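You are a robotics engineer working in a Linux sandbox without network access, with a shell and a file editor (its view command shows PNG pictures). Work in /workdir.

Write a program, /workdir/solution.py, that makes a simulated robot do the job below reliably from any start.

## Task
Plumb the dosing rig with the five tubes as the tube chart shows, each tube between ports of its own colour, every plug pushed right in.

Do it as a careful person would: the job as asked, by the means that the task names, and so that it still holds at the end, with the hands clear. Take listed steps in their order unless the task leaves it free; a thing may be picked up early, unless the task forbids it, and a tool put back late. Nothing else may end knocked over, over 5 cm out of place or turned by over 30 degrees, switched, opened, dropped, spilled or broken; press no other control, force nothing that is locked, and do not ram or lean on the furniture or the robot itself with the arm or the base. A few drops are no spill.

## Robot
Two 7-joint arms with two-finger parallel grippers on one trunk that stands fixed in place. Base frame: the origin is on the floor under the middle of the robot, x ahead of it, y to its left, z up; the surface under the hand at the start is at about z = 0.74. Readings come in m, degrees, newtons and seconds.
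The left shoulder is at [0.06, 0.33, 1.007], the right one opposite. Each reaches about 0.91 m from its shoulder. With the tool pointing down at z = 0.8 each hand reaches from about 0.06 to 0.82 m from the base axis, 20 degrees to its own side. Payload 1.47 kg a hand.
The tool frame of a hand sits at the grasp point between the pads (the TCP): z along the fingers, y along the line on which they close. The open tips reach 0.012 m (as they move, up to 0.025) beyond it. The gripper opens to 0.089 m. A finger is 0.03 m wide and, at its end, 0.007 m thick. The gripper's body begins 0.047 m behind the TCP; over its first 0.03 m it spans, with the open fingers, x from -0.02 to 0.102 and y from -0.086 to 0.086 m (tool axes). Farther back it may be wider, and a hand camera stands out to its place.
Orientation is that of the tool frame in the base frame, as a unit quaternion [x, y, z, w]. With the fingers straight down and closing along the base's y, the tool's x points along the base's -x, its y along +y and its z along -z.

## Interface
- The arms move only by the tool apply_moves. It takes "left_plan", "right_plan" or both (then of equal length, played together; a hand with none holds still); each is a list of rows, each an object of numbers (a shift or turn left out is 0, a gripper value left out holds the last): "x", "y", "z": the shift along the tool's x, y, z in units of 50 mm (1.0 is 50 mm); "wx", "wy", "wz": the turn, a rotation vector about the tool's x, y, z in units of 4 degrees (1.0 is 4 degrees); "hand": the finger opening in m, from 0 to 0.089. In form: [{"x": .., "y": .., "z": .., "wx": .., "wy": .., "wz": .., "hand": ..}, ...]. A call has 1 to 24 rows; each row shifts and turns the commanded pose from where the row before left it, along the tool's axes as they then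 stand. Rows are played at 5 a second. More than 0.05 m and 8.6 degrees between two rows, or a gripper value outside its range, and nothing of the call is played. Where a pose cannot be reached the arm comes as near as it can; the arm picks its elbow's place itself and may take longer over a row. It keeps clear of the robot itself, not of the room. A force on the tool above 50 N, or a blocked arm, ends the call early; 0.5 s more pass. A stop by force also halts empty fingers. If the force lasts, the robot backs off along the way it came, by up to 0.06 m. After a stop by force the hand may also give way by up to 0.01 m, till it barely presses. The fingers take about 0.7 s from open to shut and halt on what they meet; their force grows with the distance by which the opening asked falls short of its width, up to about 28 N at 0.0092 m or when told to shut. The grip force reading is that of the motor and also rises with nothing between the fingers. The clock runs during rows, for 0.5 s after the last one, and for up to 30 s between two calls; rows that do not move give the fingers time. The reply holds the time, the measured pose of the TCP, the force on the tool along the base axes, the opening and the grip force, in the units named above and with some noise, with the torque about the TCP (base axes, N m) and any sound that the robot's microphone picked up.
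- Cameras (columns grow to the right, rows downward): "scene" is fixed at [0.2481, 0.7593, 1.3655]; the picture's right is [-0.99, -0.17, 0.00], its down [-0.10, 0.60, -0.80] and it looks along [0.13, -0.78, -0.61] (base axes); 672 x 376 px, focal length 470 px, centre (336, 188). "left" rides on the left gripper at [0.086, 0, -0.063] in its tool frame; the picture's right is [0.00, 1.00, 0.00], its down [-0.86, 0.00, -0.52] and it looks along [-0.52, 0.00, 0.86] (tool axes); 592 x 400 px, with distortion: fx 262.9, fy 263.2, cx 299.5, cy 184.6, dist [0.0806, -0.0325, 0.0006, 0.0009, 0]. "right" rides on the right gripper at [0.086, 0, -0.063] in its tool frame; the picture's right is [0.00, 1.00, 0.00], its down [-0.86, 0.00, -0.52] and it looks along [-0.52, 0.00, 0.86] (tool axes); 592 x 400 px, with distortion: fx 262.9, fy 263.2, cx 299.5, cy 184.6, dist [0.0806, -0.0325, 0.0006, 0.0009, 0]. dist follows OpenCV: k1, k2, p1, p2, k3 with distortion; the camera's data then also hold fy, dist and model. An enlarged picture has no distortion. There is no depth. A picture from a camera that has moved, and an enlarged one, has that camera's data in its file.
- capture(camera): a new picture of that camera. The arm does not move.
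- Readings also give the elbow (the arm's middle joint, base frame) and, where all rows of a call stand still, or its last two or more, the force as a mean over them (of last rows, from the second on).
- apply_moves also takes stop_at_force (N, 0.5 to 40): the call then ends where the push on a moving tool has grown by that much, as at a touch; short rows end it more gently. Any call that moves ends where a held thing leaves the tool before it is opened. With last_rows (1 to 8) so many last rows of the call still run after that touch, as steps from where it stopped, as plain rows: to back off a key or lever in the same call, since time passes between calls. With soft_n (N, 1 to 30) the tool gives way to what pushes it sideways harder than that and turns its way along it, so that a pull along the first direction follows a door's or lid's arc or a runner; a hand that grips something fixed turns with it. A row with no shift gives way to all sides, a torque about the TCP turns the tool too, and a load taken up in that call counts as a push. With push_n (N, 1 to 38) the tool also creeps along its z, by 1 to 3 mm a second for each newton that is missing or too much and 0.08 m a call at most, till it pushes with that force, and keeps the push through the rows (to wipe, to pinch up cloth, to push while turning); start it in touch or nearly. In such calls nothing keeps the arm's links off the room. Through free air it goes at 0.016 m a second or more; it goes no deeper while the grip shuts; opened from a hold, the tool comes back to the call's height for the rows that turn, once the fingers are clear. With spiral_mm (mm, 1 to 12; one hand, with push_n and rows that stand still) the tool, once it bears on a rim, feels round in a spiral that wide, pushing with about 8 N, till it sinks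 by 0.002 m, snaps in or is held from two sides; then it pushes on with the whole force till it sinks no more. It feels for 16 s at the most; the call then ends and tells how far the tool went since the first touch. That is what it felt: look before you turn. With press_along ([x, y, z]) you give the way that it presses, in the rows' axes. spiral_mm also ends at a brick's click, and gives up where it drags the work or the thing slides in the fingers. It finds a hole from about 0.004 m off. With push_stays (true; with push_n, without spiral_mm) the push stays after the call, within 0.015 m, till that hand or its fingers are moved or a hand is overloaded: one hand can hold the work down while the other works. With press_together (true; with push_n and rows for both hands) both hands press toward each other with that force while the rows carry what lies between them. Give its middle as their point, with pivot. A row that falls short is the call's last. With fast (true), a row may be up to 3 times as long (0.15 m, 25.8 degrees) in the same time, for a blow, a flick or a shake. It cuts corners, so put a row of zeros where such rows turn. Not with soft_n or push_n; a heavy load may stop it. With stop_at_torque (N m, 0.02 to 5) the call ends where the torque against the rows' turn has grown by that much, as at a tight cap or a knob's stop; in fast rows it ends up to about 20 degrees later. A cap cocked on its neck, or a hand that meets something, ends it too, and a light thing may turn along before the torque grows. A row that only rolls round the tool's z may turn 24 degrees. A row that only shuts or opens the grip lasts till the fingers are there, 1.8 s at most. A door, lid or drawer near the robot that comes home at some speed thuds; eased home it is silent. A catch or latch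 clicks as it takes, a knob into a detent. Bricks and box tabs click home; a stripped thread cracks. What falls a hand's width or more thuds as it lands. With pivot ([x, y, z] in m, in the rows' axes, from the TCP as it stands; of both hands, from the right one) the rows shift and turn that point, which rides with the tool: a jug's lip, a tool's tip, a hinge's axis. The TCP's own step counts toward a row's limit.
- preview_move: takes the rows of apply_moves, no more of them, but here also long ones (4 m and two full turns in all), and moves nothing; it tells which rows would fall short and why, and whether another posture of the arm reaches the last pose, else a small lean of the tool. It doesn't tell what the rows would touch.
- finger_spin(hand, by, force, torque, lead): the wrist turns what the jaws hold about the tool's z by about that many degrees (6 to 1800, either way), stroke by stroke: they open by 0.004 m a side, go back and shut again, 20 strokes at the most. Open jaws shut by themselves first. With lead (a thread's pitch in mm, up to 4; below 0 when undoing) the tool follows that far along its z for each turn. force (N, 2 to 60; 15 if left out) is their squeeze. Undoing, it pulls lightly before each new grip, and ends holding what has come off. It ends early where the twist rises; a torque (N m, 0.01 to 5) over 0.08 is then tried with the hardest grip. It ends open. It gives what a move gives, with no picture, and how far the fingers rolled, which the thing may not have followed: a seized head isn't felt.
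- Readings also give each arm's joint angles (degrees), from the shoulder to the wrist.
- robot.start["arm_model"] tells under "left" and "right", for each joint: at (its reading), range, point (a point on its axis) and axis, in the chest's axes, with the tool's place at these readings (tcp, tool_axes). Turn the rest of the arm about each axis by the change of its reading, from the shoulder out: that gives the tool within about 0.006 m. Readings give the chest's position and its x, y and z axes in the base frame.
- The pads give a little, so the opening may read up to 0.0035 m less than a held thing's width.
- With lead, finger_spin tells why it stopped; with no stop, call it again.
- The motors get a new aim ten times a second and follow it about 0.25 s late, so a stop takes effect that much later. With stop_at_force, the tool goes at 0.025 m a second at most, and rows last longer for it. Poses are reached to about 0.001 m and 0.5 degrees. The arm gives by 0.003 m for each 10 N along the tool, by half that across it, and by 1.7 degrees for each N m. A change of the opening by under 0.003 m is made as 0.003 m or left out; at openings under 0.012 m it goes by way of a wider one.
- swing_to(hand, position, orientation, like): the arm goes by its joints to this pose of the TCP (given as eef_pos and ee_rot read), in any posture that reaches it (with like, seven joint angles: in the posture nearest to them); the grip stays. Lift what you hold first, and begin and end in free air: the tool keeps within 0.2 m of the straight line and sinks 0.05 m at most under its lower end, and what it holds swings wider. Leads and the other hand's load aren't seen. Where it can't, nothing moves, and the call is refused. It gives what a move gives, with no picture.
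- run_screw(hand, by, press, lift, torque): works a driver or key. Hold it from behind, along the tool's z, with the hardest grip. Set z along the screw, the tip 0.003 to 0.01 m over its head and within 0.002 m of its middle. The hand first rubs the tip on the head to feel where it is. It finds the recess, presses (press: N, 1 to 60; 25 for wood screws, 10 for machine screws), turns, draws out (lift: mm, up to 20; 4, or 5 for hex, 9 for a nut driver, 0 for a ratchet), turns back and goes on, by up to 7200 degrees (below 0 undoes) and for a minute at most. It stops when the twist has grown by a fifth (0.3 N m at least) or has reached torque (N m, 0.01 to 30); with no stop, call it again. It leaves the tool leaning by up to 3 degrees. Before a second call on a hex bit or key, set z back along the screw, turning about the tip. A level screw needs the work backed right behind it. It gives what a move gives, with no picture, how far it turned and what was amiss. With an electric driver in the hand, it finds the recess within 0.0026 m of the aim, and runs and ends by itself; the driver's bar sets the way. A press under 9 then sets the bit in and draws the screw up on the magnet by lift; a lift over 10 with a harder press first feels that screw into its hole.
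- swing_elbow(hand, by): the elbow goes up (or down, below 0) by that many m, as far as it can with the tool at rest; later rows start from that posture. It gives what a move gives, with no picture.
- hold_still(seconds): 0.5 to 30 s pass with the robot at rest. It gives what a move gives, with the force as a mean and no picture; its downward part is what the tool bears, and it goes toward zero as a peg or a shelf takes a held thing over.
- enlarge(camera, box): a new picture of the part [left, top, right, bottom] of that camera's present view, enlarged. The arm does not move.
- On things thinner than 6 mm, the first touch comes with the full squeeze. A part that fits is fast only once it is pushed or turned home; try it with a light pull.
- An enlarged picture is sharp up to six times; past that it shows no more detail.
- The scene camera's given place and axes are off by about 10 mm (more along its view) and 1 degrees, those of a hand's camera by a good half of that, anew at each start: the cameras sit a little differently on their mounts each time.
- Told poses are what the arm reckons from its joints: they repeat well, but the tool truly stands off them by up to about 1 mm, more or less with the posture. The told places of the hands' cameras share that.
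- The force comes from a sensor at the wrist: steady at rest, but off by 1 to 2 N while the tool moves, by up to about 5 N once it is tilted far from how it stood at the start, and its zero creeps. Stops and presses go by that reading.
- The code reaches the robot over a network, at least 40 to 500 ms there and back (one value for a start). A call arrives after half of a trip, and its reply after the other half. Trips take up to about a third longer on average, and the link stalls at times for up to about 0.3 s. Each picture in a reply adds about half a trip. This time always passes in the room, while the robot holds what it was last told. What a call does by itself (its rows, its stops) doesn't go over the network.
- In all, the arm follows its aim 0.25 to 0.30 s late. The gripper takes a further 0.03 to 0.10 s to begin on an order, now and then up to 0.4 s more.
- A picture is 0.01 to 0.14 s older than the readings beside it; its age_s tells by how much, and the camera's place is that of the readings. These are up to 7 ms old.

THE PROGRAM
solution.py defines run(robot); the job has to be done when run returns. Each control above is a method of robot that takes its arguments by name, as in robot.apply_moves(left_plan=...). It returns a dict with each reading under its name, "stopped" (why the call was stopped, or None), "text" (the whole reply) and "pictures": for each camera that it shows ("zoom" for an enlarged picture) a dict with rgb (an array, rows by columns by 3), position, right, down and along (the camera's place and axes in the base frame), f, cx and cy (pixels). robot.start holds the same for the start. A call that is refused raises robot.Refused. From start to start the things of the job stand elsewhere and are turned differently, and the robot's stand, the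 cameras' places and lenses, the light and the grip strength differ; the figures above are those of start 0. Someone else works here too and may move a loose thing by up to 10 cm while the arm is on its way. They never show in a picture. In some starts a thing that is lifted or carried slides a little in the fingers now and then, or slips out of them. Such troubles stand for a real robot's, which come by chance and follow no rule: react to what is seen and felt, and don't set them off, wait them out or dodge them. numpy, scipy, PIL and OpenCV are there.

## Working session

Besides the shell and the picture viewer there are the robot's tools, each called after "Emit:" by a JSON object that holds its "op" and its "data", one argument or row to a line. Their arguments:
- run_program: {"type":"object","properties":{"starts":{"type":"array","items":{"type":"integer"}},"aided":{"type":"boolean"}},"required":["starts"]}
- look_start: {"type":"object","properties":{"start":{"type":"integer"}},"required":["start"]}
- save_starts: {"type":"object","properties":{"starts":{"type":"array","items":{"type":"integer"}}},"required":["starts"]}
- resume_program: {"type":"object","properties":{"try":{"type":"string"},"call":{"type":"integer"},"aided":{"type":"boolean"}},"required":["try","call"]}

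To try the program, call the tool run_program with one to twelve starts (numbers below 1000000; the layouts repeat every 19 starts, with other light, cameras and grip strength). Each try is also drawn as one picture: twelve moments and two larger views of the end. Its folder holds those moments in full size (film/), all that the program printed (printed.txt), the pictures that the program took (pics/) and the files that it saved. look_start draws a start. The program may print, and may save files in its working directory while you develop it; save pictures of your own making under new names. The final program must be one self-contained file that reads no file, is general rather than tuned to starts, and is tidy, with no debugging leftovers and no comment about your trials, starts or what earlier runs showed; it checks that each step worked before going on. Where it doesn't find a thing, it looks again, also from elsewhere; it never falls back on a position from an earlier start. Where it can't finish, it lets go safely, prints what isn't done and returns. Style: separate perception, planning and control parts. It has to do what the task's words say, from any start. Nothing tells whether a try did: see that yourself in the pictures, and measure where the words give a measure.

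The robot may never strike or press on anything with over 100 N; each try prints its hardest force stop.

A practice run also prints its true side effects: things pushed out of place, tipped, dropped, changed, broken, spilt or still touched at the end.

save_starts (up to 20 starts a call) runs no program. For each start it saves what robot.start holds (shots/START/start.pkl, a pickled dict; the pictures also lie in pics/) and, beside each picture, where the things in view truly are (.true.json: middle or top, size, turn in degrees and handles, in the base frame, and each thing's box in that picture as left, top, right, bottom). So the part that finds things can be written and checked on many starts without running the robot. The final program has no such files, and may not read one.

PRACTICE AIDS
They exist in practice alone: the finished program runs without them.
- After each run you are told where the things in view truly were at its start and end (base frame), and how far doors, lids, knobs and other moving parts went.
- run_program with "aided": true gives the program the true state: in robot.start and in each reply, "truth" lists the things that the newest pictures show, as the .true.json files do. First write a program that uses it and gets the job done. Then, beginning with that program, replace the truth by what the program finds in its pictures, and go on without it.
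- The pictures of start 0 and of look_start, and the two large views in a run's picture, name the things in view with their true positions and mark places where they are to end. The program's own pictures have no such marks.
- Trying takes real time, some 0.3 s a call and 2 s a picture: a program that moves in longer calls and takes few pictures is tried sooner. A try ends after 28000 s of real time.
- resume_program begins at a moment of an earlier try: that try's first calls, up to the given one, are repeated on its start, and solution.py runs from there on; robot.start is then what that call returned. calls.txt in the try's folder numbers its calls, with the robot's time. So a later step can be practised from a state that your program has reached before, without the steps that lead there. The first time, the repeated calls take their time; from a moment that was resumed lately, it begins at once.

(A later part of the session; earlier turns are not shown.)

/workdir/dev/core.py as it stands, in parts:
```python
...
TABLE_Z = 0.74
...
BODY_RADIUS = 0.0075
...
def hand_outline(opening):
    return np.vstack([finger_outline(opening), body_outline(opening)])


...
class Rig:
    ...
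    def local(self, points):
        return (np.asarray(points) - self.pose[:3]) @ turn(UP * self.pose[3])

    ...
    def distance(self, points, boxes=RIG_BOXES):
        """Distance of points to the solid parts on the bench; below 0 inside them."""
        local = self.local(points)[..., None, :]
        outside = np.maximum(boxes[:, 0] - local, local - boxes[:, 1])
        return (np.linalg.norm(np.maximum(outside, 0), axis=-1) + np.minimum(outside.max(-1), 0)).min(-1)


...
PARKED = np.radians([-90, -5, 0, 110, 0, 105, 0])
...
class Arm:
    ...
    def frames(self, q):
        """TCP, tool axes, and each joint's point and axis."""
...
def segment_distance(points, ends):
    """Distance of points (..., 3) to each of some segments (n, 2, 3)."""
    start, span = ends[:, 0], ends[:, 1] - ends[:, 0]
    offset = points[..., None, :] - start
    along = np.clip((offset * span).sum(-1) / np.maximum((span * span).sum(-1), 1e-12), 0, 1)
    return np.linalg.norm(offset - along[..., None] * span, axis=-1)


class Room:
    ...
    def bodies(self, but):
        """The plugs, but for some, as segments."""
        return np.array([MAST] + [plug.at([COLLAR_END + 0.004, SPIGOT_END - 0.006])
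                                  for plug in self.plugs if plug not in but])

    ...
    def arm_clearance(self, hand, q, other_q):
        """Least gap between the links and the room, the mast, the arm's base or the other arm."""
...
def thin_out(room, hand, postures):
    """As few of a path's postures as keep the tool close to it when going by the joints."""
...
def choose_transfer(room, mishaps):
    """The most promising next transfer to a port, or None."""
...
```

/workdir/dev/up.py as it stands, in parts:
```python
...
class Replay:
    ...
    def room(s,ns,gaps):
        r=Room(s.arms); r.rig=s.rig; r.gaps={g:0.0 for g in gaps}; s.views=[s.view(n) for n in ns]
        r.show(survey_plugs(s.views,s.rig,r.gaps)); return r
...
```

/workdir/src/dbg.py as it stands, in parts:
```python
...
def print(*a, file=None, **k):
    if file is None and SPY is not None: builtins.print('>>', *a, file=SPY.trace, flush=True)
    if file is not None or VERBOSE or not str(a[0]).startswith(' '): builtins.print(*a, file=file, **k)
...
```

```bash
cd /workdir; for r in 047_start7061; do grep -n -B14 -A4 -E ">> setback|>> a push" runs/$r/trace.txt | cut -c1-260; done; grep -c REFUSED runs/047_*/trace.txt; grep REFUSED runs/047_*/trace.txt | cut -c1-400
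```

```text
253-     fit m0.89 moved [ 0.1 -0.3 -0.8] 0.2 deg axis [-0.002  0.002 -1.   ] truth [ 1.1 -1.4  1.1]
254-     fit m0.89 moved [-3.6 -4.7 -0.6] 0.3 deg axis [-0.003  0.002 -1.   ] truth [ 0.9 -1.5  1.3]
255-     fit m0.87 moved [ 3.1  3.3 -6.2] 0.4 deg axis [ 0.007  0.01  -1.   ] truth [ 1.5 -0.8  0. ]
256-     fit m0.89 moved [-0.4 -0.8 -6.4] 0.1 deg axis [ 0.001  0.005 -1.   ] truth [ 1.2 -1.2  0.7]
257-     fit m0.89 moved [-4.1 -5.2 -6.3] 0.2 deg axis [-0.001  0.003 -1.   ] truth [ 1.1 -1.4  1. ]
258-     ring [-0.1 -0.4  0. ]
259-147 apply l t 380.6 w348+1.5 [0.4655, 0.1917, 0.8385] q [88, 39, -36, 130, -64, 72, 156] F [-0.3, -0.3, 0.5] o 0.0148  
260-148 hold_ l t 382.0 w349+1.2 [0.4654, 0.1919, 0.8386] q [88, 39, -36, 130, -64, 72, 156] F [-0.3, -0.2, 0.3] M [-0.03, 0.03, -0.01] o 0.0148  
261-149 apply l t 384.5 w350+2.2 [0.4649, 0.1927, 0.8286] q [87, 40, -35, 130, -64, 71, 157] F [-0.4, 0.0, 0.4] o 0.0148 {'stop_at_force': 2.5} ["stopped in row 6 (left hand): touch lies on the row's line, as far along as the tool got"]
262-150 apply l t 402.2 w353+18.5 [0.4646, 0.1933, 0.8194] q [86, 44, -34, 128, -63, 73, 160] F [16.5, -1.4, 6.6] o 0.0148 {'push_n': 10, 'spiral_mm': 5} ['the left : [-0.0002, 0.0008, -0.0068]']
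263-151 apply l t 403.8 w371+1.3 [0.4651, 0.1932, 0.8192] q [86, 44, -34, 128, -63, 72, 158] F [4.7, -2.8, 15.0] M [0.12, -0.29, -0.05] o 0.0148  
264-152 apply l t 405.4 w372+1.4 [0.4655, 0.1934, 0.8153] q [86, 44, -34, 128, -63, 72, 158] F [-0.3, -1.1, 8.3] M [0.0, 0.02, 0.05] o 0.0148  ['heard: snap']
265-153 apply l t 406.9 w374+1.9 [0.4656, 0.1934, 0.8152] q [86, 44, -34, 128, -62, 72, 158] F [5.4, 0.1, 17.1] M [0.31, -0.34, -0.06] o 0.0148  
266-154 apply l t 408.6 w376+2.0 [0.4661, 0.1935, 0.8149] q [85, 43, -34, 128, -62, 72, 158] F [-1.6, -0.2, 0.3] M [-0.06, 0.09, 0.05] o 0.0148  ['stopped in row 3 (left hand): the force on the tool passed its limit at 50 N (the readings are from after the ']
267:>> a push was cut short: stopped in row 3 (left hand): the force on the tool passed its limit at 50 N (the readings are from after the stop); the commanded pose is now the measured one
268-155 apply l t 410.0 w378+1.1 [0.466, 0.1935, 0.8149] q [85, 43, -34, 128, -62, 72, 158] F [-0.3, -0.5, 0.4] o 0.0257  
269-156 apply l t 411.2 w379+0.5 [0.466, 0.1936, 0.817] q [85, 43, -34, 128, -62, 72, 158] F [-0.2, -0.4, 0.5] o 0.0257  
270-157 apply l t 413.0 w379+0.8 [0.448, 0.1704, 0.8203] q [88, 42, -32, 126, -59, 75, 157] F [-0.1, -0.3, 0.3] o 0.0257  
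271-158 enlarge {'camera': 'left', 'box': [192, 147, 403, 289]} view 34
--
487-TRANSFER l b [-0.11  0.21  0.02] dip 34 -> 1 cost 3.5 grip 1.0 sl 70 d12.1 o34 az -12 
488-286 swing r t 742.2 w622+5.8 [0.0599, -0.6505, 1.0377] q [-84, -5, -6, 110, 0, 105, 42] F [0.0, -0.2, 0.3] o 0.0887  
489-287 apply l t 744.0 w627+0.8 [0.407, 0.3142, 0.996] q [-7, -46, 7, 159, 17, 42, -10] F [-0.2, 0.1, 0.3] o 0.034  
490-288 swing l t 747.4 w629+1.6 [0.4009, 0.5471, 1.0421] q [-40, -42, 0, 161, -88, 5, 42] F [0.0, -0.1, 0.5] o 0.034  
491-289 swing l t 750.1 w630+1.3 [0.2968, 0.3684, 0.8759] q [-25, -6, -5, 144, -158, -48, 91] F [-0.2, -0.1, 0.3] o 0.034  
492-290 swing l t 752.5 w631+1.0 [0.3659, 0.3689, 0.8262] q [-9, 11, -18, 134, -149, -42, 86] F [-0.3, -0.1, 0.2] o 0.034  
493-291 apply l t 753.7 w632+0.5 [0.3667, 0.368, 0.8274] q [-9, 11, -18, 134, -150, -42, 86] F [-0.3, -0.1, 0.2] o 0.034  
494-292 enlarge {'camera': 'left', 'box': [206, 137, 396, 265]} view 63
495-     fit m0.60 moved [ 0.8 -0.6  0.8] 2.3 deg axis [-0.61   0.524 -0.595] truth [ 1.6 -0.6  0. ]
496-293 apply l t 756.0 w634+0.7 [0.368, 0.3601, 0.7971] q [-12, 15, -16, 137, -142, -37, 75] F [-0.2, -0.1, 0.3] o 0.034  
497-294 enlarge {'camera': 'left', 'box': [184, 158, 416, 315]} view 64
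498-     fit m0.55 moved [-0.1 -0.  -0.1] 0.2 deg axis [-0.609  0.527 -0.593] truth [ 1.7 -0.6  0.1]
499-295 apply l t 758.8 w635+0.9 [0.3714, 0.3569, 0.7899] q [-12, 16, -15, 136, -140, -36, 74] F [-0.1, -0.1, 0.4] o 0.034  
500-296 apply l t 760.7 w636+1.0 [0.3714, 0.356, 0.7839] q [-12, 16, -15, 137, -140, -35, 74] F [0.0, -0.3, 1.0] o 0.034 {'stop_at_force': 3} ["stopped in row 5 (left hand): touch lies on the row's line, as far along as the tool got"]
501:>> setback: the fingers did not get down beside the blue plug
502-297 apply l t 762.8 w637+1.1 [0.3686, 0.363, 0.8116] q [-10, 13, -17, 136, -145, -39, 79] F [-0.1, -0.2, 0.1] o 0.034 {'stop_at_force': 8} 
503-298 apply l t 770.1 w638+2.9 [0.3683, 0.3623, 0.9708] q [-4, -4, -17, 123, -161, -62, 104] F [0.0, 0.1, -0.2] o 0.034 {'stop_at_force': 5} 
504-299 swing l t 774.5 w641+2.0 [0.3926, 0.2412, 1.0372] q [12, -39, 4, 143, -2, 61, 16] F [0.2, 0.1, 0.1] o 0.034  
505-300 apply l t 776.3 w643+0.7 [0.3921, 0.241, 1.0374] q [12, -39, 4, 143, -1, 61, 16] F [0.0, 0.0, 0.1] o 0.0887  
runs/047_start10000/trace.txt:2
runs/047_start10007/trace.txt:0
runs/047_start7061/trace.txt:1
runs/047_start10000/trace.txt:REFUSED swing_to it found no way there; nothing moved
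runs/047_start10000/trace.txt:REFUSED swing_to it found no way there; nothing moved
runs/047_start7061/trace.txt:REFUSED swing_to it found no way there; nothing moved
```

```bash
cd /workdir; cat > dev/t77.py <<'P'
from up import *
R=Replay('045_start10000')
mis=[]
for ns in ([566,568,571,573],[588,591,594,596],[612,614,617,620]):
    r=R.room(ns,range(8)); 
    T=choose_transfer(r,mis); g=T.grip
    print(T.hand,T.port,r.rig.local(T.plug.centre),'cost',T.cost,'grip',g.cost,'slant',np.degrees(g.slant),'open',g.opening,'depth',g.depth,'short',g.shortfall,'z',g.axes[:,2],'y',g.axes[:,1])
    skin=g.position+hand_outline(g.opening)@g.axes.T
    print(' rig gap',r.rig.distance(skin).min(),'tubes',cdist(skin,r.tubes[r.tubes[:,2]>0.77]).min(),'bodies',segment_distance(skin,r.bodies(but=[T.plug])).min()-BODY_RADIUS,'table',skin[:,2].min()-TABLE_Z)
    print(' above',np.degrees(T.above).round(), r.arm_clearance(T.hand,T.above[None],PARKED))
    th=thin_out(r,T.hand,T.carry)
    print(np.c_[np.degrees(th).round(),r.arms[T.hand].frames(th)[0],r.arm_clearance(T.hand,th,PARKED)])
    mis.append(T)
pickle.dump(T,open('dev/T10000.pkl','wb'))
P
python3 dev/t77.py; grep -A1 -h TRANSFER runs/047_start10000/trace.txt | grep TRANSFER
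```

```text
right 9 [-0.0784  0.1192  0.0076] cost 6.075267863462297 grip 2.4074783289526325 slant 84.0 open 0.025 depth 0.004475670572033731 short 0.004092256376981071 z [-0.0164  0.1345 -0.9908] y [-0.9927 -0.1209  0.    ]
 rig gap 0.0027330072706861774 tubes 0.015481269284480141 bodies 0.004527976432808778 table 0.0012324228610421928
 above [ 27.  18.  19. 123.   1.  35. 128.] [0.145]
[[  17.        8.       29.      122.        3.       46.      127.        0.3954    0.04      0.8972    0.1989]
 [  10.       -7.       32.      123.       12.       60.      119.        0.3813   -0.005     0.9819    0.2212]
 [  -2.      -17.       25.      112.        9.       92.       47.        0.3772   -0.1518    1.0806    0.2156]
 [  12.      -42.       15.      137.        7.       67.      -98.        0.357    -0.157     1.0804    0.2013]
 [  -6.      -34.       15.      147.        6.       59.     -119.        0.3895   -0.2816    0.9771    0.1675]
 [ -18.       -7.        2.      131.       26.       76.     -147.        0.4167   -0.332     0.9357    0.1524]
 [ -30.        1.       -1.      136.       49.       78.     -163.        0.4251   -0.3459    0.9098    0.1638]
 [ -36.        2.       -4.      154.       88.       78.     -172.        0.4476   -0.3564    0.8991    0.092 ]
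 [ -33.       14.       -7.      146.       89.       86.     -161.        0.4711   -0.3609    0.8826    0.0533]]
right 9 [-0.0452 -0.187   0.0081] cost 9.877290026564678 grip 7.509240624355165 slant 84.0 open 0.021 depth 0.004206829119446051 short 0.0043610978295687535 z [ 0.0127 -0.1767 -0.9842] y [ 0.9974  0.0717 -0.    ]
 rig gap 0.0024187331984852796 tubes 0.006560413272619495 bodies -0.00015336791396746482 table 0.0011109325894944622
 above [ 15.   1.   5. 142. -15.  41. -62.] [0.1388]
[[  18.       -9.        4.      139.      -11.       54.      -65.        0.4247   -0.2164    0.8976    0.1774]
 [  23.      -15.       15.      119.       -6.       78.      -59.        0.3827   -0.1038    1.0442    0.2272]
 [  20.      -16.       25.      114.       -4.       78.      -61.        0.3637   -0.0466    1.0807    0.1964]
 [   9.      -42.       14.      140.        7.       68.     -103.        0.3587   -0.1841    1.0618    0.199 ]
 [ -12.      -20.        7.      138.       15.       67.     -134.        0.4052   -0.3074    0.9581    0.1942]
 [ -19.       -7.        2.      131.       26.       76.     -147.        0.4166   -0.3322    0.9359    0.1524]
 [ -30.        1.       -0.      136.       49.       78.     -163.        0.4249   -0.3461    0.9099    0.1639]
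 [ -36.        2.       -3.      154.       88.       78.     -172.        0.4475   -0.3566    0.8991    0.0919]
 [ -33.       14.       -6.      146.       89.       86.     -161.        0.471    -0.3611    0.8826    0.0532]]
right 9 [-0.0452 -0.1871  0.0077] cost 8.937000518265098 grip 3.2453595779119953 slant 89.0 open 0.025 depth 0.003721271677491902 short 0.0035405144190673488 z [ 0.1575 -0.0077 -0.9875] y [0.9848 0.0758 0.1564]
 rig gap 0.003469170433062864 tubes 0.008829027450230214 bodies 0.01178169808274706 table 0.0010000000000000009
 above [-24.  19.  50. 126. 148. -38. 134.] [0.1225]
[[  -5.        4.       35.      109.      172.      -60.      119.        0.4025   -0.1753    0.9829    0.189 ]
 [  51.       10.        3.       85.      166.      -74.      137.        0.3622   -0.0229    1.0808    0.2079]
 [  53.      -37.        0.      139.      145.      -43.      141.        0.3451   -0.1632    1.0755    0.1541]
 [  41.      -52.      -13.      162.      129.      -21.      137.        0.3845   -0.2682    0.996     0.0689]
 [ -18.      -42.        5.      177.      120.       46.      150.        0.4194   -0.3107    0.9526    0.0142]
 [ -46.      -24.       23.      176.      128.       74.      152.        0.4359   -0.3261    0.9327    0.018 ]
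 [ -71.      -11.       47.      174.      136.       86.      159.        0.4506   -0.3403    0.9165    0.0284]
 [ -96.        1.       64.      168.      124.       81.      172.        0.4606   -0.3495    0.8984    0.0626]
 [-114.       37.       73.      162.      113.       54.      172.        0.4647   -0.3537    0.8804    0.0596]]
TRANSFER l b [-0.12 -0.21  0.01] dip -1 -> 3 cost 1.7 grip 0.3 sl 84 d4.4 o34 az -24 
TRANSFER r b [-0.07  0.21  0.02] dip 32 -> 1 cost 0.4 grip 0.0 sl 84 d8.6 o34 az 0 
TRANSFER r b [-0.2   0.09  0.01] dip 0 -> 5 cost 2.3 grip 0.3 sl 84 d4.7 o34 az 36 
TRANSFER l b [-0.1  -0.25  0.02] dip 31 -> 7 cost 0.6 grip 0.2 sl 80 d8.2 o34 az 0 
TRANSFER l g [-0.23 -0.04  0.01] dip -3 -> 2 cost 3.4 grip 0.3 sl 84 d4.8 o34 az -24 
TRANSFER r g [-0.12  0.23  0.02] dip 35 -> 0 cost 1.6 grip 1.3 sl 70 d12.1 o34 az 0 
TRANSFER l g [-0.14  0.3   0.01] dip 0 -> 4 cost 4.4 grip 1.1 sl 89 d6.5 o34 az 12 
TRANSFER l g [-0.1  -0.21  0.02] dip 32 -> 6 cost 1.9 grip 1.0 sl 70 d12.1 o34 az 0 
TRANSFER r y [-0.08  0.12  0.01] dip -2 -> 9 cost 6.2 grip 2.5 sl 84 d4.5 o25 az -50 
TRANSFER l y [-0.1  -0.13  0.02] dip 31 -> 8 cost 1.2 grip 0.0 sl 80 d9.6 o34 az 12 
```

```bash
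cd /workdir; ls runs/*/trace.txt | wc -l; python3 - <<'P'
import glob,re
tot=0
for f in sorted(glob.glob('/workdir/runs/*/trace.txt')):
    if int(f.split('/')[-2][:3])<23: continue
    L=open(f).read().split('\n'); tot+=1
    k=0
    while k<len(L):
        if L[k].startswith('REFUSED swing'):
            j=k
            prev=[l for l in L[max(0,k-6):k] if ' q [' in l][-1:]
            n=0; nxt=[]
            while j<len(L) and j<k+9:
                if L[j].startswith('REFUSED'): n+=1
                elif ' q [' in L[j]: nxt.append(L[j])
                j+=1
            g=lambda l:(l.split()[1][:2]+l.split()[2],re.search(r'q (\[.*?\])',l).group(1).replace(' ',''),re.search(r' o ([\d.]+)',l).group(1)[:5])
            print(f.split('/')[-2],n,L[k][17:50],*[g(l) for l in prev],'=>',*[g(l)[:2] for l in nxt[:3]],[l[:50] for l in L[k:j+3] if l.startswith('>>')])
            k=j
        k+=1
print(tot)
P
```

```text
115
023_start0 3 it found no way there; nothing mo ('apr', '[31,-21,10,130,-7,60,44]', '0.034') => ('swr', '[48,11,10,105,-23,59,72]') ('swr', '[56,28,11,93,-30,58,86]') ('apr', '[66,43,8,81,-37,57,100]') []
023_start14 1 it found no way there; nothing mo ('swl', '[-82,-5,-8,110,0,105,-143]', '0.088') => ('swr', '[-62,10,30,110,-6,85,-145]') ('swr', '[-44,24,70,110,-12,64,-150]') ('swr', '[19,4,9,118,-5,58,-60]') []
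023_start7 1 it found no way there; nothing mo ('apl', '[2,20,-11,138,-91,-29,40]', '0.014') => ('swl', '[8,11,-10,141,-94,-16,53]') ('swl', '[12,2,-6,145,-99,-1,68]') ('swl', '[22,-3,4,147,-90,28,77]') []
024_start0 1 it found no way there; nothing mo ('swl', '[64,14,20,132,-122,94,58]', '0.014') => ('swl', '[64,21,17,133,-129,106,65]') ('swl', '[65,27,14,134,-135,116,72]') ('swl', '[54,30,17,150,-134,121,86]') []
024_start0 3 it found no way there; nothing mo ('swl', '[-46,-13,36,174,-54,-57,-52]', '0.014') => ('swl', '[-47,6,36,174,-48,-63,-64]') ('swl', '[-53,16,41,174,-45,-66,-70]') ('apl', '[-52,22,40,173,-43,-71,-73]') []
024_start0 3 it found no way there; nothing mo ('apr', '[8,-32,23,158,12,27,22]', '0.033') => ('swr', '[31,7,22,120,-23,36,69]') ('swr', '[49,27,15,101,-38,40,91]') ('apr', '[64,44,9,84,-53,43,112]') []
024_start0 3 it found no way there; nothing mo ('swl', '[53,0,18,127,-60,112,54]', '0.014') => ('swl', '[62,9,13,138,-79,121,67]') ('swl', '[64,13,14,144,-89,126,74]') ('swl', '[72,17,8,150,-99,130,81]') []
024_start11 1 it found no way there; nothing mo ('swr', '[66,27,-2,108,-139,69,64]', '0.014') => ('swr', '[67,36,-3,104,-144,80,70]') ('swr', '[72,44,-9,100,-146,90,78]') ('swr', '[70,46,-13,114,-148,95,90]') []
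024_start11 2 it found no way there; nothing mo ('swl', '[45,5,13,123,-118,52,43]', '0.014') => ('swl', '[54,22,7,113,-132,68,57]') ('swl', '[59,30,3,108,-139,76,65]') ('swl', '[65,38,-1,104,-146,85,73]') []
024_start11 1 it found no way there; nothing mo ('swr', '[64,37,6,89,-129,66,49]', '0.014') => ('swr', '[65,44,3,83,-136,71,54]') ('swr', '[66,51,1,77,-142,77,60]') ('swr', '[69,53,-10,100,-142,94,82]') []
024_start11 3 it found no way there; nothing mo ('swr', '[58,9,5,131,-130,75,60]', '0.014') => ('swr', '[61,17,0,128,-134,85,69]') ('swr', '[60,25,-1,124,-138,97,76]') ('swr', '[63,33,-5,121,-142,108,85]') []
024_start11 1 it found no way there; nothing mo ('swl', '[-85,-5,-5,110,0,105,-142]', '0.088') => ('swr', '[-52,-2,23,109,-4,82,35]') ('swr', '[-17,1,48,108,-10,59,36]') ('swr', '[0,18,29,86,2,96,-152]') ['>>    gap 0 4.358783144498002e-05']
024_start11 1 it found no way there; nothing mo => ('swr', '[-42,7,11,98,2,100,-148]') ('swr', '[-87,-5,-2,110,0,105,-143]') ('swl', '[40,2,-8,128,-19,34,-134]') ['>>    gap 3 0.00023629713672501662', '>>    gap 4 9.903699985025494e-05']
024_start12 2 it found no way there; nothing mo ('swr', '[62,3,20,131,-108,74,46]', '0.014') => ('swr', '[63,14,18,134,-123,96,62]') ('swr', '[64,20,16,136,-130,107,69]') ('swr', '[65,26,13,137,-137,117,77]') []
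024_start12 1 it found no way there; nothing mo ('swl', '[63,5,18,135,-120,80,56]', '0.014') => ('swl', '[64,15,17,132,-128,90,62]') ('swl', '[67,24,13,128,-135,100,68]') ('swl', '[58,27,15,142,-138,104,80]') []
024_start12 1 it found no way there; nothing mo ('apr', '[41,-15,7,124,-10,61,52]', '0.033') => ('swr', '[38,0,14,128,-46,41,76]') ('swr', '[23,14,31,134,-82,21,101]') ('apr', '[24,15,31,134,-83,21,102]') []
024_start13 1 it found no way there; nothing mo ('swr', '[64,27,9,107,-131,75,54]', '0.014') => ('swr', '[65,34,7,104,-137,84,60]') ('swr', '[66,42,4,101,-144,94,67]') ('swr', '[67,45,-3,116,-143,103,83]') []
024_start13 2 it found no way there; nothing mo ('swr', '[61,15,12,110,-107,56,34]', '0.014') => ('swr', '[64,27,9,102,-125,67,47]') ('swr', '[65,34,8,98,-134,73,54]') ('swr', '[67,40,6,94,-143,78,61]') []
024_start13 1 it found no way there; nothing mo ('apl', '[-24,23,-7,134,-106,-38,33]', '0.014') => ('swl', '[-19,11,-3,140,-114,-21,54]') ('swl', '[-11,-2,-2,145,-121,-5,75]') ('swl', '[-13,-9,15,152,-111,18,79]') []
024_start13 2 it found no way there; nothing mo ('swr', '[58,3,6,121,-95,53,26]', '0.014') => ('swr', '[60,14,4,127,-121,82,55]') ('swr', '[61,20,2,130,-134,96,69]') ('swr', '[65,26,-2,133,-146,110,84]') []
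024_start15 2 it found no way there; nothing mo ('swl', '[59,-6,14,142,-122,64,55]', '0.014') => ('swl', '[59,11,13,138,-135,90,67]') ('swl', '[63,19,8,135,-140,102,73]') ('swl', '[68,27,3,133,-146,114,79]') []
024_start15 3 it found no way there; nothing mo ('apr', '[4,-25,16,154,12,24,11]', '0.033') => ('swr', '[34,9,12,122,-28,36,78]') ('swr', '[51,26,9,105,-47,42,110]') ('apr', '[69,42,3,90,-64,45,143]') []
024_start15 2 it found no way there; nothing mo ('swr', '[68,-4,0,156,-133,90,70]', '0.014') => ('swr', '[67,6,-2,156,-137,107,81]') ('swr', '[77,17,-15,157,-139,123,93]') ('swr', '[72,29,-14,153,-132,136,108]') []
024_start16 2 it found no way there; nothing mo ('swr', '[59,7,18,120,-102,62,35]', '0.014') => ('swr', '[61,17,16,118,-120,76,48]') ('swr', '[62,22,14,117,-129,82,55]') ('swr', '[63,27,13,116,-138,89,62]') []
024_start17 2 it found no way there; nothing mo ('swr', '[60,-5,17,134,-102,60,39]', '0.014') => ('swr', '[61,8,18,131,-119,79,51]') ('swr', '[62,15,18,129,-127,88,58]') ('swr', '[64,22,16,127,-135,98,64]') []
024_start17 2 it found no way there; nothing mo ('swl', '[62,-9,17,143,-110,67,49]', '0.014') => ('swl', '[62,11,18,135,-125,91,60]') ('swl', '[64,21,16,132,-132,103,66]') ('swl', '[69,30,10,128,-138,113,71]') []
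024_start17 2 it found no way there; nothing mo ('swr', '[64,10,22,122,-104,78,42]', '0.014') => ('swr', '[70,22,14,119,-121,92,54]') ('swr', '[71,28,11,117,-130,98,60]') ('swr', '[72,34,8,115,-138,106,65]') []
024_start17 2 it found no way there; nothing mo ('swr', '[69,-12,15,162,-115,93,65]', '0.014') => ('swr', '[66,1,15,159,-121,109,76]') ('swr', '[70,14,8,157,-127,124,86]') ('swr', '[68,25,5,150,-129,136,94]') []
024_start2 2 it found no way there; nothing mo ('swl', '[60,-20,15,155,-120,62,56]', '0.014') => ('swl', '[58,3,18,145,-128,91,65]') ('swl', '[59,15,18,141,-133,107,69]') ('swl', '[65,27,12,135,-137,121,74]') []
024_start2 1 it found no way there; nothing mo ('apr', '[60,77,48,36,-80,80,128]', '0.014') => ('swr', '[54,62,36,57,-63,59,126]') ('swr', '[49,48,25,78,-49,39,124]') ('swr', '[41,43,29,88,-61,30,132]') []
024_start2 3 it found no way there; nothing mo ('swr', '[74,2,7,148,-121,94,64]', '0.014') => ('swr', '[72,10,6,150,-126,109,74]') ('swr', '[76,18,-1,152,-130,123,85]') ('swr', '[73,28,-2,150,-126,136,99]') []
024_start2 5 it found no way there; nothing mo ('swr', '[-16,20,62,166,-134,108,150]', '0.014') => ('swr', '[-27,17,68,168,-139,100,153]') ('apr', '[-25,6,65,169,-140,87,161]') ('swr', '[-31,11,68,169,-142,87,159]') []
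024_start2 2 it found no way there; nothing mo ('apr', '[-32,10,68,168,-144,84,162]', '0.014') => ('apr', '[-34,9,69,168,-144,80,164]') ('apr', '[-35,2,72,167,-142,76,170]') ('apr', '[-29,27,58,167,-156,102,161]') []
024_start2 1 it found no way there; nothing mo ('apl', '[28,23,-4,138,-84,-33,48]', '0.014') => ('swl', '[33,15,-3,140,-83,-19,58]') ('swl', '[37,7,1,142,-85,-4,69]') ('swl', '[47,6,8,137,-79,26,80]') []
024_start3 1 it found no way there; nothing mo ('swr', '[59,19,3,117,-137,69,62]', '0.014') => ('swr', '[60,28,2,113,-142,79,67]') ('swr', '[66,37,-3,108,-146,89,74]') ('swr', '[64,38,-8,122,-148,94,87]') []
024_start3 2 it found no way there; nothing mo ('swr', '[62,30,8,92,-109,60,33]', '0.014') => ('swr', '[65,37,3,91,-126,72,50]') ('swr', '[66,41,0,91,-135,78,58]') ('swr', '[67,44,-2,91,-144,83,67]') []
024_start3 2 it found no way there; nothing mo ('swl', '[56,0,3,135,-129,62,56]', '0.014') => ('swl', '[61,18,-2,126,-138,83,70]') ('swl', '[64,27,-6,121,-143,93,76]') ('swl', '[70,36,-11,116,-147,103,83]') []
024_start3 1 it found no way there; nothing mo ('swl', '[-84,-5,-6,110,0,105,-143]', '0.088') => ('swr', '[-34,-3,3,111,-4,81,29]') ('swr', '[-4,-2,29,111,-6,57,28]') ('swr', '[-1,10,15,96,13,90,-148]') []
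024_start4 2 it found no way there; nothing mo ('swl', '[62,-23,18,160,-111,72,57]', '0.014') => ('swl', '[60,-10,21,156,-119,87,65]') ('swl', '[59,4,22,152,-127,103,72]') ('swl', '[63,16,15,145,-134,115,76]') []
024_start6 1 it found no way there; nothing mo ('swr', '[62,9,18,140,-123,94,62]', '0.015') => ('swr', '[63,19,16,135,-130,105,66]') ('swr', '[67,28,12,129,-136,114,70]') ('swr', '[55,31,16,150,-135,123,87]') []
024_start6 1 it found no way there; nothing mo ('swl', '[20,0,-10,146,-126,-19,95]', '0.015') => ('swl', '[18,-8,2,152,-129,-2,112]') ('swl', '[15,-16,18,157,-138,14,136]') ('swl', '[-2,-10,52,158,-120,45,146]') []
024_start6 3 it found no way there; nothing mo ('swr', '[66,-1,18,139,-116,74,53]', '0.015') => ('swr', '[65,6,18,138,-123,86,60]') ('swr', '[65,14,16,137,-131,98,66]') ('swr', '[69,21,11,136,-138,109,72]') []
024_start8 2 it found no way there; nothing mo ('swr', '[57,2,15,129,-108,62,42]', '0.014') => ('swr', '[59,19,15,118,-123,80,51]') ('swr', '[64,27,12,112,-130,88,56]') ('swr', '[67,36,10,107,-138,96,61]') []
024_start8 1 it found no way there; nothing mo ('swr', '[68,27,12,109,-123,84,50]', '0.014') => ('swr', '[69,33,9,109,-132,92,58]') ('swr', '[70,39,6,108,-141,99,66]') ('swr', '[69,42,1,123,-140,108,82]') []
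024_start8 2 it found no way there; nothing mo ('swl', '[57,-12,15,146,-115,62,50]', '0.014') => ('swl', '[56,8,16,137,-129,86,61]') ('swl', '[57,17,15,134,-137,98,66]') ('swl', '[62,27,10,129,-144,109,72]') []
024_start8 2 it found no way there; nothing mo ('swr', '[64,-1,6,152,-130,91,69]', '0.014') => ('swr', '[68,8,-1,154,-134,107,80]') ('swr', '[77,18,-14,155,-138,122,92]') ('swr', '[72,29,-13,152,-132,135,108]') []
025_start21 2 it found no way there; nothing mo ('swl', '[60,-20,15,155,-119,62,55]', '0.014') => ('swl', '[58,3,18,145,-128,91,64]') ('swl', '[59,15,18,140,-132,106,69]') ('swl', '[64,26,12,136,-137,121,73]') []
025_start21 3 it found no way there; nothing mo ('swr', '[70,7,16,138,-105,98,52]', '0.014') => ('swr', '[70,12,14,142,-111,110,60]') ('swr', '[68,18,15,145,-116,122,67]') ('swr', '[67,26,11,146,-116,134,78]') []
025_start21 5 it found no way there; nothing mo ('swr', '[-13,11,60,167,-131,96,146]', '0.014') => ('swr', '[-21,10,64,168,-137,93,152]') ('apr', '[-24,7,63,169,-142,88,159]') ('swr', '[-32,15,66,168,-148,92,159]') []
025_start21 1 it found no way there; nothing mo ('apl', '[27,20,-3,141,-75,-28,41]', '0.014') => ('swl', '[29,13,2,142,-77,-13,52]') ('swl', '[37,7,1,142,-82,1,68]') ('swl', '[47,7,8,136,-78,30,79]') []
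025_start23 3 it found no way there; nothing mo ('swr', '[63,2,22,145,-106,97,56]', '0.014') => ('swr', '[62,10,20,144,-110,110,62]') ('swr', '[62,18,17,144,-113,123,69]') ('swr', '[63,26,14,144,-117,136,76]') []
025_start23 5 it found no way there; nothing mo ('swr', '[-16,10,64,168,-130,96,146]', '0.014') => ('swr', '[-25,10,68,168,-136,93,151]') ('apr', '[-24,8,64,169,-140,89,158]') ('swr', '[-30,15,66,169,-146,93,159]') []
025_start25 2 it found no way there; nothing mo ('swl', '[61,-2,17,132,-105,63,42]', '0.014') => ('swl', '[62,13,17,128,-124,81,53]') ('swl', '[63,20,16,126,-133,90,59]') ('swl', '[67,28,12,124,-142,98,66]') []
025_start33 1 it found no way there; nothing mo ('swr', '[57,6,20,123,-105,62,37]', '0.014') => ('swr', '[62,15,14,122,-123,76,52]') ('swr', '[-58,-39,126,118,-124,69,84]') ('swr', '[51,24,18,137,-137,94,106]') []
025_start37 6 it found no way there; nothing mo ('apr', '[71,48,6,82,-91,88,130]', '0.025') => ('apr', '[71,48,6,82,-91,88,130]') ('apr', '[71,48,6,82,-91,88,130]') ['>> a view was left out: the right arm fell short: ', '>> a view was left out: the right arm fell short: ']
025_start37 6 it found no way there; nothing mo ('apr', '[71,48,6,82,-91,88,130]', '0.025') => ('apr', '[71,48,6,82,-91,88,130]') ('apr', '[71,48,6,82,-91,88,130]') ['>> a view was left out: the right arm fell short: ', '>> a view was left out: the right arm fell short: ']
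025_start37 6 it found no way there; nothing mo ('apr', '[71,48,6,82,-91,88,130]', '0.025') => ('apr', '[71,48,6,82,-91,88,130]') ('apr', '[71,48,6,82,-91,88,130]') ['>> a view was left out: the right arm fell short: ', '>> a view was left out: the right arm fell short: ']
025_start37 6 it found no way there; nothing mo ('apr', '[71,48,6,82,-91,88,130]', '0.025') => ('apr', '[71,48,6,82,-91,88,130]') ('apr', '[71,48,6,82,-91,88,130]') ['>> a view was left out: the right arm fell short: ', '>> a view was left out: the right arm fell short: ']
025_start37 6 it found no way there; nothing mo ('apr', '[71,48,6,82,-91,88,130]', '0.025') => ('apr', '[71,48,6,82,-91,88,130]') ('apr', '[71,48,6,82,-91,88,130]') ['>> a view was left out: the right arm fell short: ', '>> a view was left out: the right arm fell short: ']
025_start37 6 it found no way there; nothing mo ('apr', '[71,48,6,82,-91,88,130]', '0.025') => ('apr', '[71,48,6,82,-91,88,130]') ('apr', '[71,48,6,82,-91,88,130]') ['>> a view was left out: the right arm fell short: ', '>> a view was left out: the right arm fell short: ']
025_start37 3 it found no way there; nothing mo ('apr', '[71,48,6,82,-91,88,130]', '0.025') => ('apr', '[71,48,6,82,-91,88,130]') ['>> a view was left out: the right arm fell short: ']
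025_start37 3 it found no way there; nothing mo ('apr', '[71,48,6,82,-91,88,130]', '0.025') => ('apr', '[71,48,6,82,-91,88,130]') ['>> an arm was left where it is: the right arm fell', '>> not done: pump IN green has no plug; pump OUT b', '>> calls 324 wall 614 cpu 56']
026_start31 1 it found no way there; nothing mo ('swl', '[64,4,16,135,-119,77,54]', '0.014') => ('swl', '[65,13,16,132,-127,87,61]') ('swl', '[66,22,14,128,-134,97,67]') ('swl', '[47,25,26,140,-128,94,117]') []
026_start31 1 it found no way there; nothing mo ('apr', '[-11,23,-5,131,-136,-45,64]', '0.014') => ('swr', '[1,2,-3,144,-141,-24,89]') ('swr', '[17,-20,-8,159,-140,-2,105]') ('swr', '[5,-25,30,166,-129,27,134]') []
026_start32 1 it found no way there; nothing mo ('apr', '[-83,-5,-6,110,0,105,-143]', '0.033') => ('swr', '[-24,-5,0,129,-5,74,-92]') ('swr', '[37,-6,5,149,-10,43,-41]') ('apr', '[37,-6,5,149,-9,43,-42]') []
026_start33 1 it found no way there; nothing mo ('swr', '[56,5,21,123,-105,62,38]', '0.014') => ('swr', '[57,16,19,122,-124,78,52]') ('swr', '[-57,-39,126,118,-124,69,84]') ('swr', '[51,24,18,137,-137,94,106]') []
026_start52 2 it found no way there; nothing mo ('swr', '[56,5,22,124,-105,62,38]', '0.014') => ('swr', '[57,15,20,123,-125,78,52]') ('swr', '[58,20,18,123,-134,85,58]') ('swr', '[64,24,11,122,-143,92,67]') []
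026_start56 1 it found no way there; nothing mo ('swl', '[-64,-37,132,120,-128,72,84]', '0.014') => ('swl', '[-6,-4,74,127,-133,84,100]') ('swl', '[46,29,21,135,-138,95,117]') ('swl', '[15,40,41,131,-146,90,150]') []
030_start109 2 it found no way there; nothing mo ('swr', '[59,8,16,120,-108,59,37]', '0.014') => ('swr', '[61,16,14,121,-126,75,52]') ('swr', '[62,20,13,122,-134,84,59]') ('swr', '[63,24,12,122,-143,92,67]') []
030_start128 1 it found no way there; nothing mo ('swl', '[-84,-5,-6,110,0,105,-143]', '0.088') => ('swr', '[-66,10,34,109,-6,85,-147]') ('swr', '[-43,25,70,109,-12,64,-150]') ('swr', '[18,4,10,116,-5,58,-59]') []
030_start14 1 it found no way there; nothing mo ('swl', '[-84,-5,-6,110,0,105,-143]', '0.088') => ('swr', '[-61,10,29,110,-6,85,-145]') ('swr', '[-44,24,70,110,-12,64,-150]') ('swr', '[19,4,9,117,-5,58,-59]') []
030_start14 2 it found no way there; nothing mo ('swr', '[58,-7,15,136,-106,56,41]', '0.014') => ('swr', '[58,8,16,130,-125,74,54]') ('swr', '[59,16,16,126,-134,83,60]') ('swr', '[64,24,11,122,-143,92,67]') []
030_start71 3 it found no way there; nothing mo ('swr', '[51,0,19,133,-63,113,-131]', '0.014') => ('swr', '[-11,47,83,143,-94,163,-114]') ('swr', '[26,31,40,150,-92,146,-109]') ('swr', '[58,18,4,156,-92,133,-104]') []
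030_start71 1 it found no way there; nothing mo ('apr', '[146,62,-99,147,-112,13,-175]', '0.025') => ('swr', '[122,29,-72,141,-87,32,-166]') ('swr', '[96,1,-44,136,-61,46,-157]') ('swr', '[32,-13,-20,121,11,87,-150]') []
031_start109 2 it found no way there; nothing mo ('swr', '[55,4,22,124,-105,62,38]', '0.014') => ('swr', '[56,15,21,124,-124,77,52]') ('swr', '[60,19,16,123,-134,84,60]') ('swr', '[64,24,11,122,-143,92,67]') []
031_start128 1 it found no way there; nothing mo ('swl', '[-82,-5,-8,110,0,105,-142]', '0.088') => ('swr', '[-65,10,33,109,-6,85,-147]') ('swr', '[-43,25,70,109,-12,65,-150]') ('swr', '[19,4,9,116,-5,58,-60]') []
031_start14 1 it found no way there; nothing mo ('swl', '[-84,-5,-6,110,0,105,-143]', '0.088') => ('swr', '[-62,9,30,110,-6,85,-145]') ('swr', '[-44,24,71,110,-11,64,-150]') ('swr', '[18,4,11,117,-5,58,-59]') []
031_start14 2 it found no way there; nothing mo ('swr', '[56,5,21,123,-105,62,38]', '0.014') => ('swr', '[57,15,19,123,-125,77,52]') ('swr', '[58,20,18,122,-134,85,59]') ('swr', '[64,25,11,122,-143,92,67]') []
031_start14 3 it found no way there; nothing mo ('swr', '[44,1,18,108,-34,58,89]', '0.034') => ('swr', '[55,20,12,100,-45,57,112]') ('swr', '[61,30,10,96,-51,56,124]') ('apr', '[66,40,8,92,-56,56,136]') []
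031_start90 1 it found no way there; nothing mo ('swr', '[58,6,20,122,-104,63,37]', '0.015') => ('swr', '[62,16,14,122,-123,77,52]') ('swr', '[-56,-40,124,118,-123,68,84]') ('swr', '[51,24,18,137,-137,94,105]') []
033_start14 1 it found no way there; nothing mo ('swl', '[-84,-5,-6,110,0,105,-143]', '0.088') => ('swr', '[-60,10,29,110,-6,85,-145]') ('swr', '[-44,24,71,110,-12,64,-150]') ('swr', '[19,4,9,117,-5,58,-59]') []
033_start190 1 it found no way there; nothing mo ('swl', '[64,12,20,132,-121,91,56]', '0.014') => ('swl', '[64,18,17,134,-127,102,64]') ('swl', '[64,24,14,136,-135,113,72]') ('swl', '[40,27,34,146,-121,110,122]') []
033_start191 2 it found no way there; nothing mo ('swl', '[64,19,12,105,-109,53,34]', '0.014') => ('swl', '[66,25,8,108,-126,70,49]') ('swl', '[68,29,6,110,-134,78,57]') ('swl', '[68,32,7,112,-143,87,64]') []
033_start192 1 it found no way there; nothing mo ('swr', '[54,60,2,4,6,130,-38]', '0.014') => ('swr', '[58,47,-15,30,13,130,-58]') ('swr', '[60,31,-28,60,17,128,-77]') ('swr', '[81,40,-74,82,32,125,-111]') []
033_start193 1 it found no way there; nothing mo ('swl', '[-36,16,28,134,-119,-21,72]', '0.014') => ('swl', '[-15,9,13,136,-118,-14,81]') ('swl', '[-11,3,14,138,-118,-4,89]') ('swl', '[-5,1,22,142,-124,22,112]') []
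033_start194 3 it found no way there; nothing mo ('swr', '[60,2,25,145,-106,97,56]', '0.014') => ('swr', '[59,10,23,145,-110,110,63]') ('swr', '[63,18,17,144,-113,122,70]') ('swr', '[64,26,13,144,-116,135,77]') []
033_start194 5 it found no way there; nothing mo ('swr', '[-14,10,61,168,-131,96,147]', '0.014') => ('swr', '[-22,10,65,168,-137,93,152]') ('apr', '[-25,8,65,169,-141,89,159]') ('swr', '[-26,10,63,169,-144,90,160]') []
033_start194 1 it found no way there; nothing mo ('swr', '[-33,17,66,169,-150,93,161]', '0.014') => ('apr', '[-34,17,67,168,-149,93,164]') []
033_start207 1 it found no way there; nothing mo ('swr', '[66,13,16,126,-124,78,52]', '0.014') => ('swr', '[66,19,14,127,-133,88,60]') ('swr', '[67,24,11,127,-141,98,67]') ('swr', '[48,27,26,140,-132,101,117]') []
033_start207 3 it found no way there; nothing mo ('apr', '[-84,-5,-5,110,0,105,-143]', '0.026') => ('swr', '[-41,-13,41,132,-53,97,-34]') ('swr', '[-16,-16,61,142,-79,95,21]') ('apr', '[3,-35,84,153,-100,78,79]') ['>>    gap 2 0.0023588958228248913']
033_start52 1 it found no way there; nothing mo ('swr', '[-86,-5,-4,110,0,105,26]', '0.088') => ('swl', '[-26,-10,-1,118,-5,81,33]') ('swl', '[35,-15,1,124,-10,59,40]') ('swl', '[29,-7,-8,116,17,85,-144]') []
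034_start196 1 it found no way there; nothing mo ('swl', '[69,17,12,127,-129,89,59]', '0.014') => ('swl', '[70,26,9,123,-137,99,64]') ('swl', '[72,35,6,119,-144,109,69]') ('swl', '[58,39,20,127,-124,112,118]') []
034_start196 6 it found no way there; nothing mo ('swr', '[-17,-42,3,177,118,46,150]', '0.014') => ('swr', '[-22,-38,5,176,120,52,150]') ('apr', '[-22,-32,2,176,122,57,148]') ('apr', '[-23,-28,0,176,124,61,147]') []
034_start196 6 it found no way there; nothing mo ('apr', '[-23,-22,-3,175,124,68,148]', '0.014') => ('swr', '[-33,-19,7,175,127,72,150]') ('apr', '[-33,-15,6,174,129,74,150]') ('apr', '[-33,-11,5,174,130,77,152]') []
034_start196 5 it found no way there; nothing mo ('apr', '[-32,-7,5,174,133,82,154]', '0.014') => ('swr', '[-59,-3,30,171,128,81,163]') ('swr', '[-60,-1,29,169,126,81,167]') ('apr', '[-60,0,28,168,123,82,172]') []
034_start196 5 it found no way there; nothing mo ('swr', '[-99,27,61,163,115,62,172]', '0.014') => ('apr', '[-99,27,61,163,115,63,172]') ('apr', '[-99,27,61,163,115,63,172]') ('apr', '[-98,26,60,163,115,65,174]') []
034_start196 2 it found no way there; nothing mo ('apr', '[-98,25,61,163,116,65,174]', '0.014') => ('apr', '[-98,25,60,163,116,65,174]') ('apr', '[-98,25,61,163,116,65,174]') ('apr', '[-98,25,61,163,116,65,174]') ['>> the plug was not put back: the right arm fell s', '>> setback: the right arm fell short']
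034_start200 4 it found no way there; nothing mo ('swr', '[64,26,12,86,-75,63,4]', '0.014') => ('apr', '[66,27,10,87,-83,62,11]') ('apr', '[66,27,10,87,-83,62,11]') ('apr', '[66,26,10,86,-81,63,8]') []
034_start202 1 it found no way there; nothing mo ('swl', '[63,4,17,135,-119,77,54]', '0.014') => ('swl', '[64,13,16,132,-127,87,60]') ('swl', '[66,22,15,129,-135,97,67]') ('swl', '[47,24,25,140,-129,93,117]') []
034_start211 1 it found no way there; nothing mo ('swr', '[54,59,1,6,7,130,-38]', '0.014') => ('swr', '[58,46,-16,33,13,129,-58]') ('swr', '[59,31,-27,60,17,128,-76]') ('swr', '[81,40,-75,82,32,125,-111]') []
034_start230 3 it found no way there; nothing mo ('swr', '[75,5,10,142,-110,96,58]', '0.014') => ('swr', '[74,11,8,145,-115,109,67]') ('swr', '[71,17,10,148,-121,122,76]') ('swr', '[69,26,7,148,-119,135,89]') []
034_start230 6 it found no way there; nothing mo ('swr', '[-23,20,70,167,-133,105,139]', '0.014') => ('apr', '[-30,13,73,168,-136,94,148]') ('apr', '[-29,0,70,168,-137,80,161]') ('swr', '[-34,5,72,168,-141,81,160]') []
034_start230 3 it found no way there; nothing mo ('apr', '[-34,7,71,168,-142,80,162]', '0.014') => ('apr', '[-35,8,70,168,-144,79,164]') ('apr', '[-36,1,73,167,-142,74,172]') []
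034_start249 3 it found no way there; nothing mo ('swr', '[75,5,9,141,-110,96,58]', '0.014') => ('swr', '[74,11,8,145,-115,109,67]') ('swr', '[71,17,9,148,-121,122,76]') ('swr', '[69,26,6,148,-120,135,89]') []
034_start249 6 it found no way there; nothing mo ('swr', '[-22,22,69,167,-134,108,139]', '0.014') => ('apr', '[-33,14,76,168,-136,94,148]') ('apr', '[-24,1,65,168,-137,80,161]') ('swr', '[-30,6,68,168,-141,81,160]') []
034_start249 3 it found no way there; nothing mo ('apr', '[-30,9,67,168,-142,81,161]', '0.014') => ('apr', '[-31,8,66,168,-144,79,163]') ('apr', '[-32,1,69,167,-141,75,172]') []
047_start10000 2 it found no way there; nothing mo ('swl', '[59,-2,18,131,-104,62,40]', '0.014') => ('swl', '[60,12,18,128,-123,80,53]') ('swl', '[62,20,17,126,-132,88,59]') ('swl', '[68,26,11,124,-141,96,65]') []
047_start7061 1 it found no way there; nothing mo ('swl', '[63,4,18,135,-119,77,55]', '0.014') => ('swl', '[64,13,17,132,-126,87,61]') ('swl', '[68,23,13,128,-134,97,67]') ('swl', '[48,25,25,140,-128,94,117]') []
88
```

```bash
cd /workdir; cat runs/0{29,35,36,43,45,47}_*/printed.txt | grep -v -E "^calls|all ten" | cut -c1-110 | sed -E 's/(green|blue|yellow)/C/g; s/(left|right)/H/g; s/row [0-9]+/row N/' | sort | uniq -c | sort -rn
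```

```text
     11 setback: the plug slipped out of the fingers
     11 setback: the fingers did not get down beside the C plug
      5 setback: the H arm fell short
      5 a view was H out: no free route for the H arm
      3 setback: no free route for the H arm
      2 setback: the H hand cannot line up with the C plug
      2 setback: the C plug is not where it was seen
      2 a push was cut short: stopped in row N (H hand): the force on the tool passed its limit at 50 N (the readin
      1 the plug was not put back: the H arm fell short
      1 the job was given up: Setback('the rig is not in sight')
      1 setback: the C plug does not show between the fingers
      1 setback: stopped in row N (H hand): the arm was blocked (arm near the other arm); the commanded pose is now
      1 press 0
      1 not done: water OUT has no plug; pump IN C has no plug
      1 not done: mixer OUT has no plug; spray IN has no plug
      1 not done: cleaner OUT has no plug; water OUT has no plug; pump IN C has no plug; pump IN C has no plug;
```

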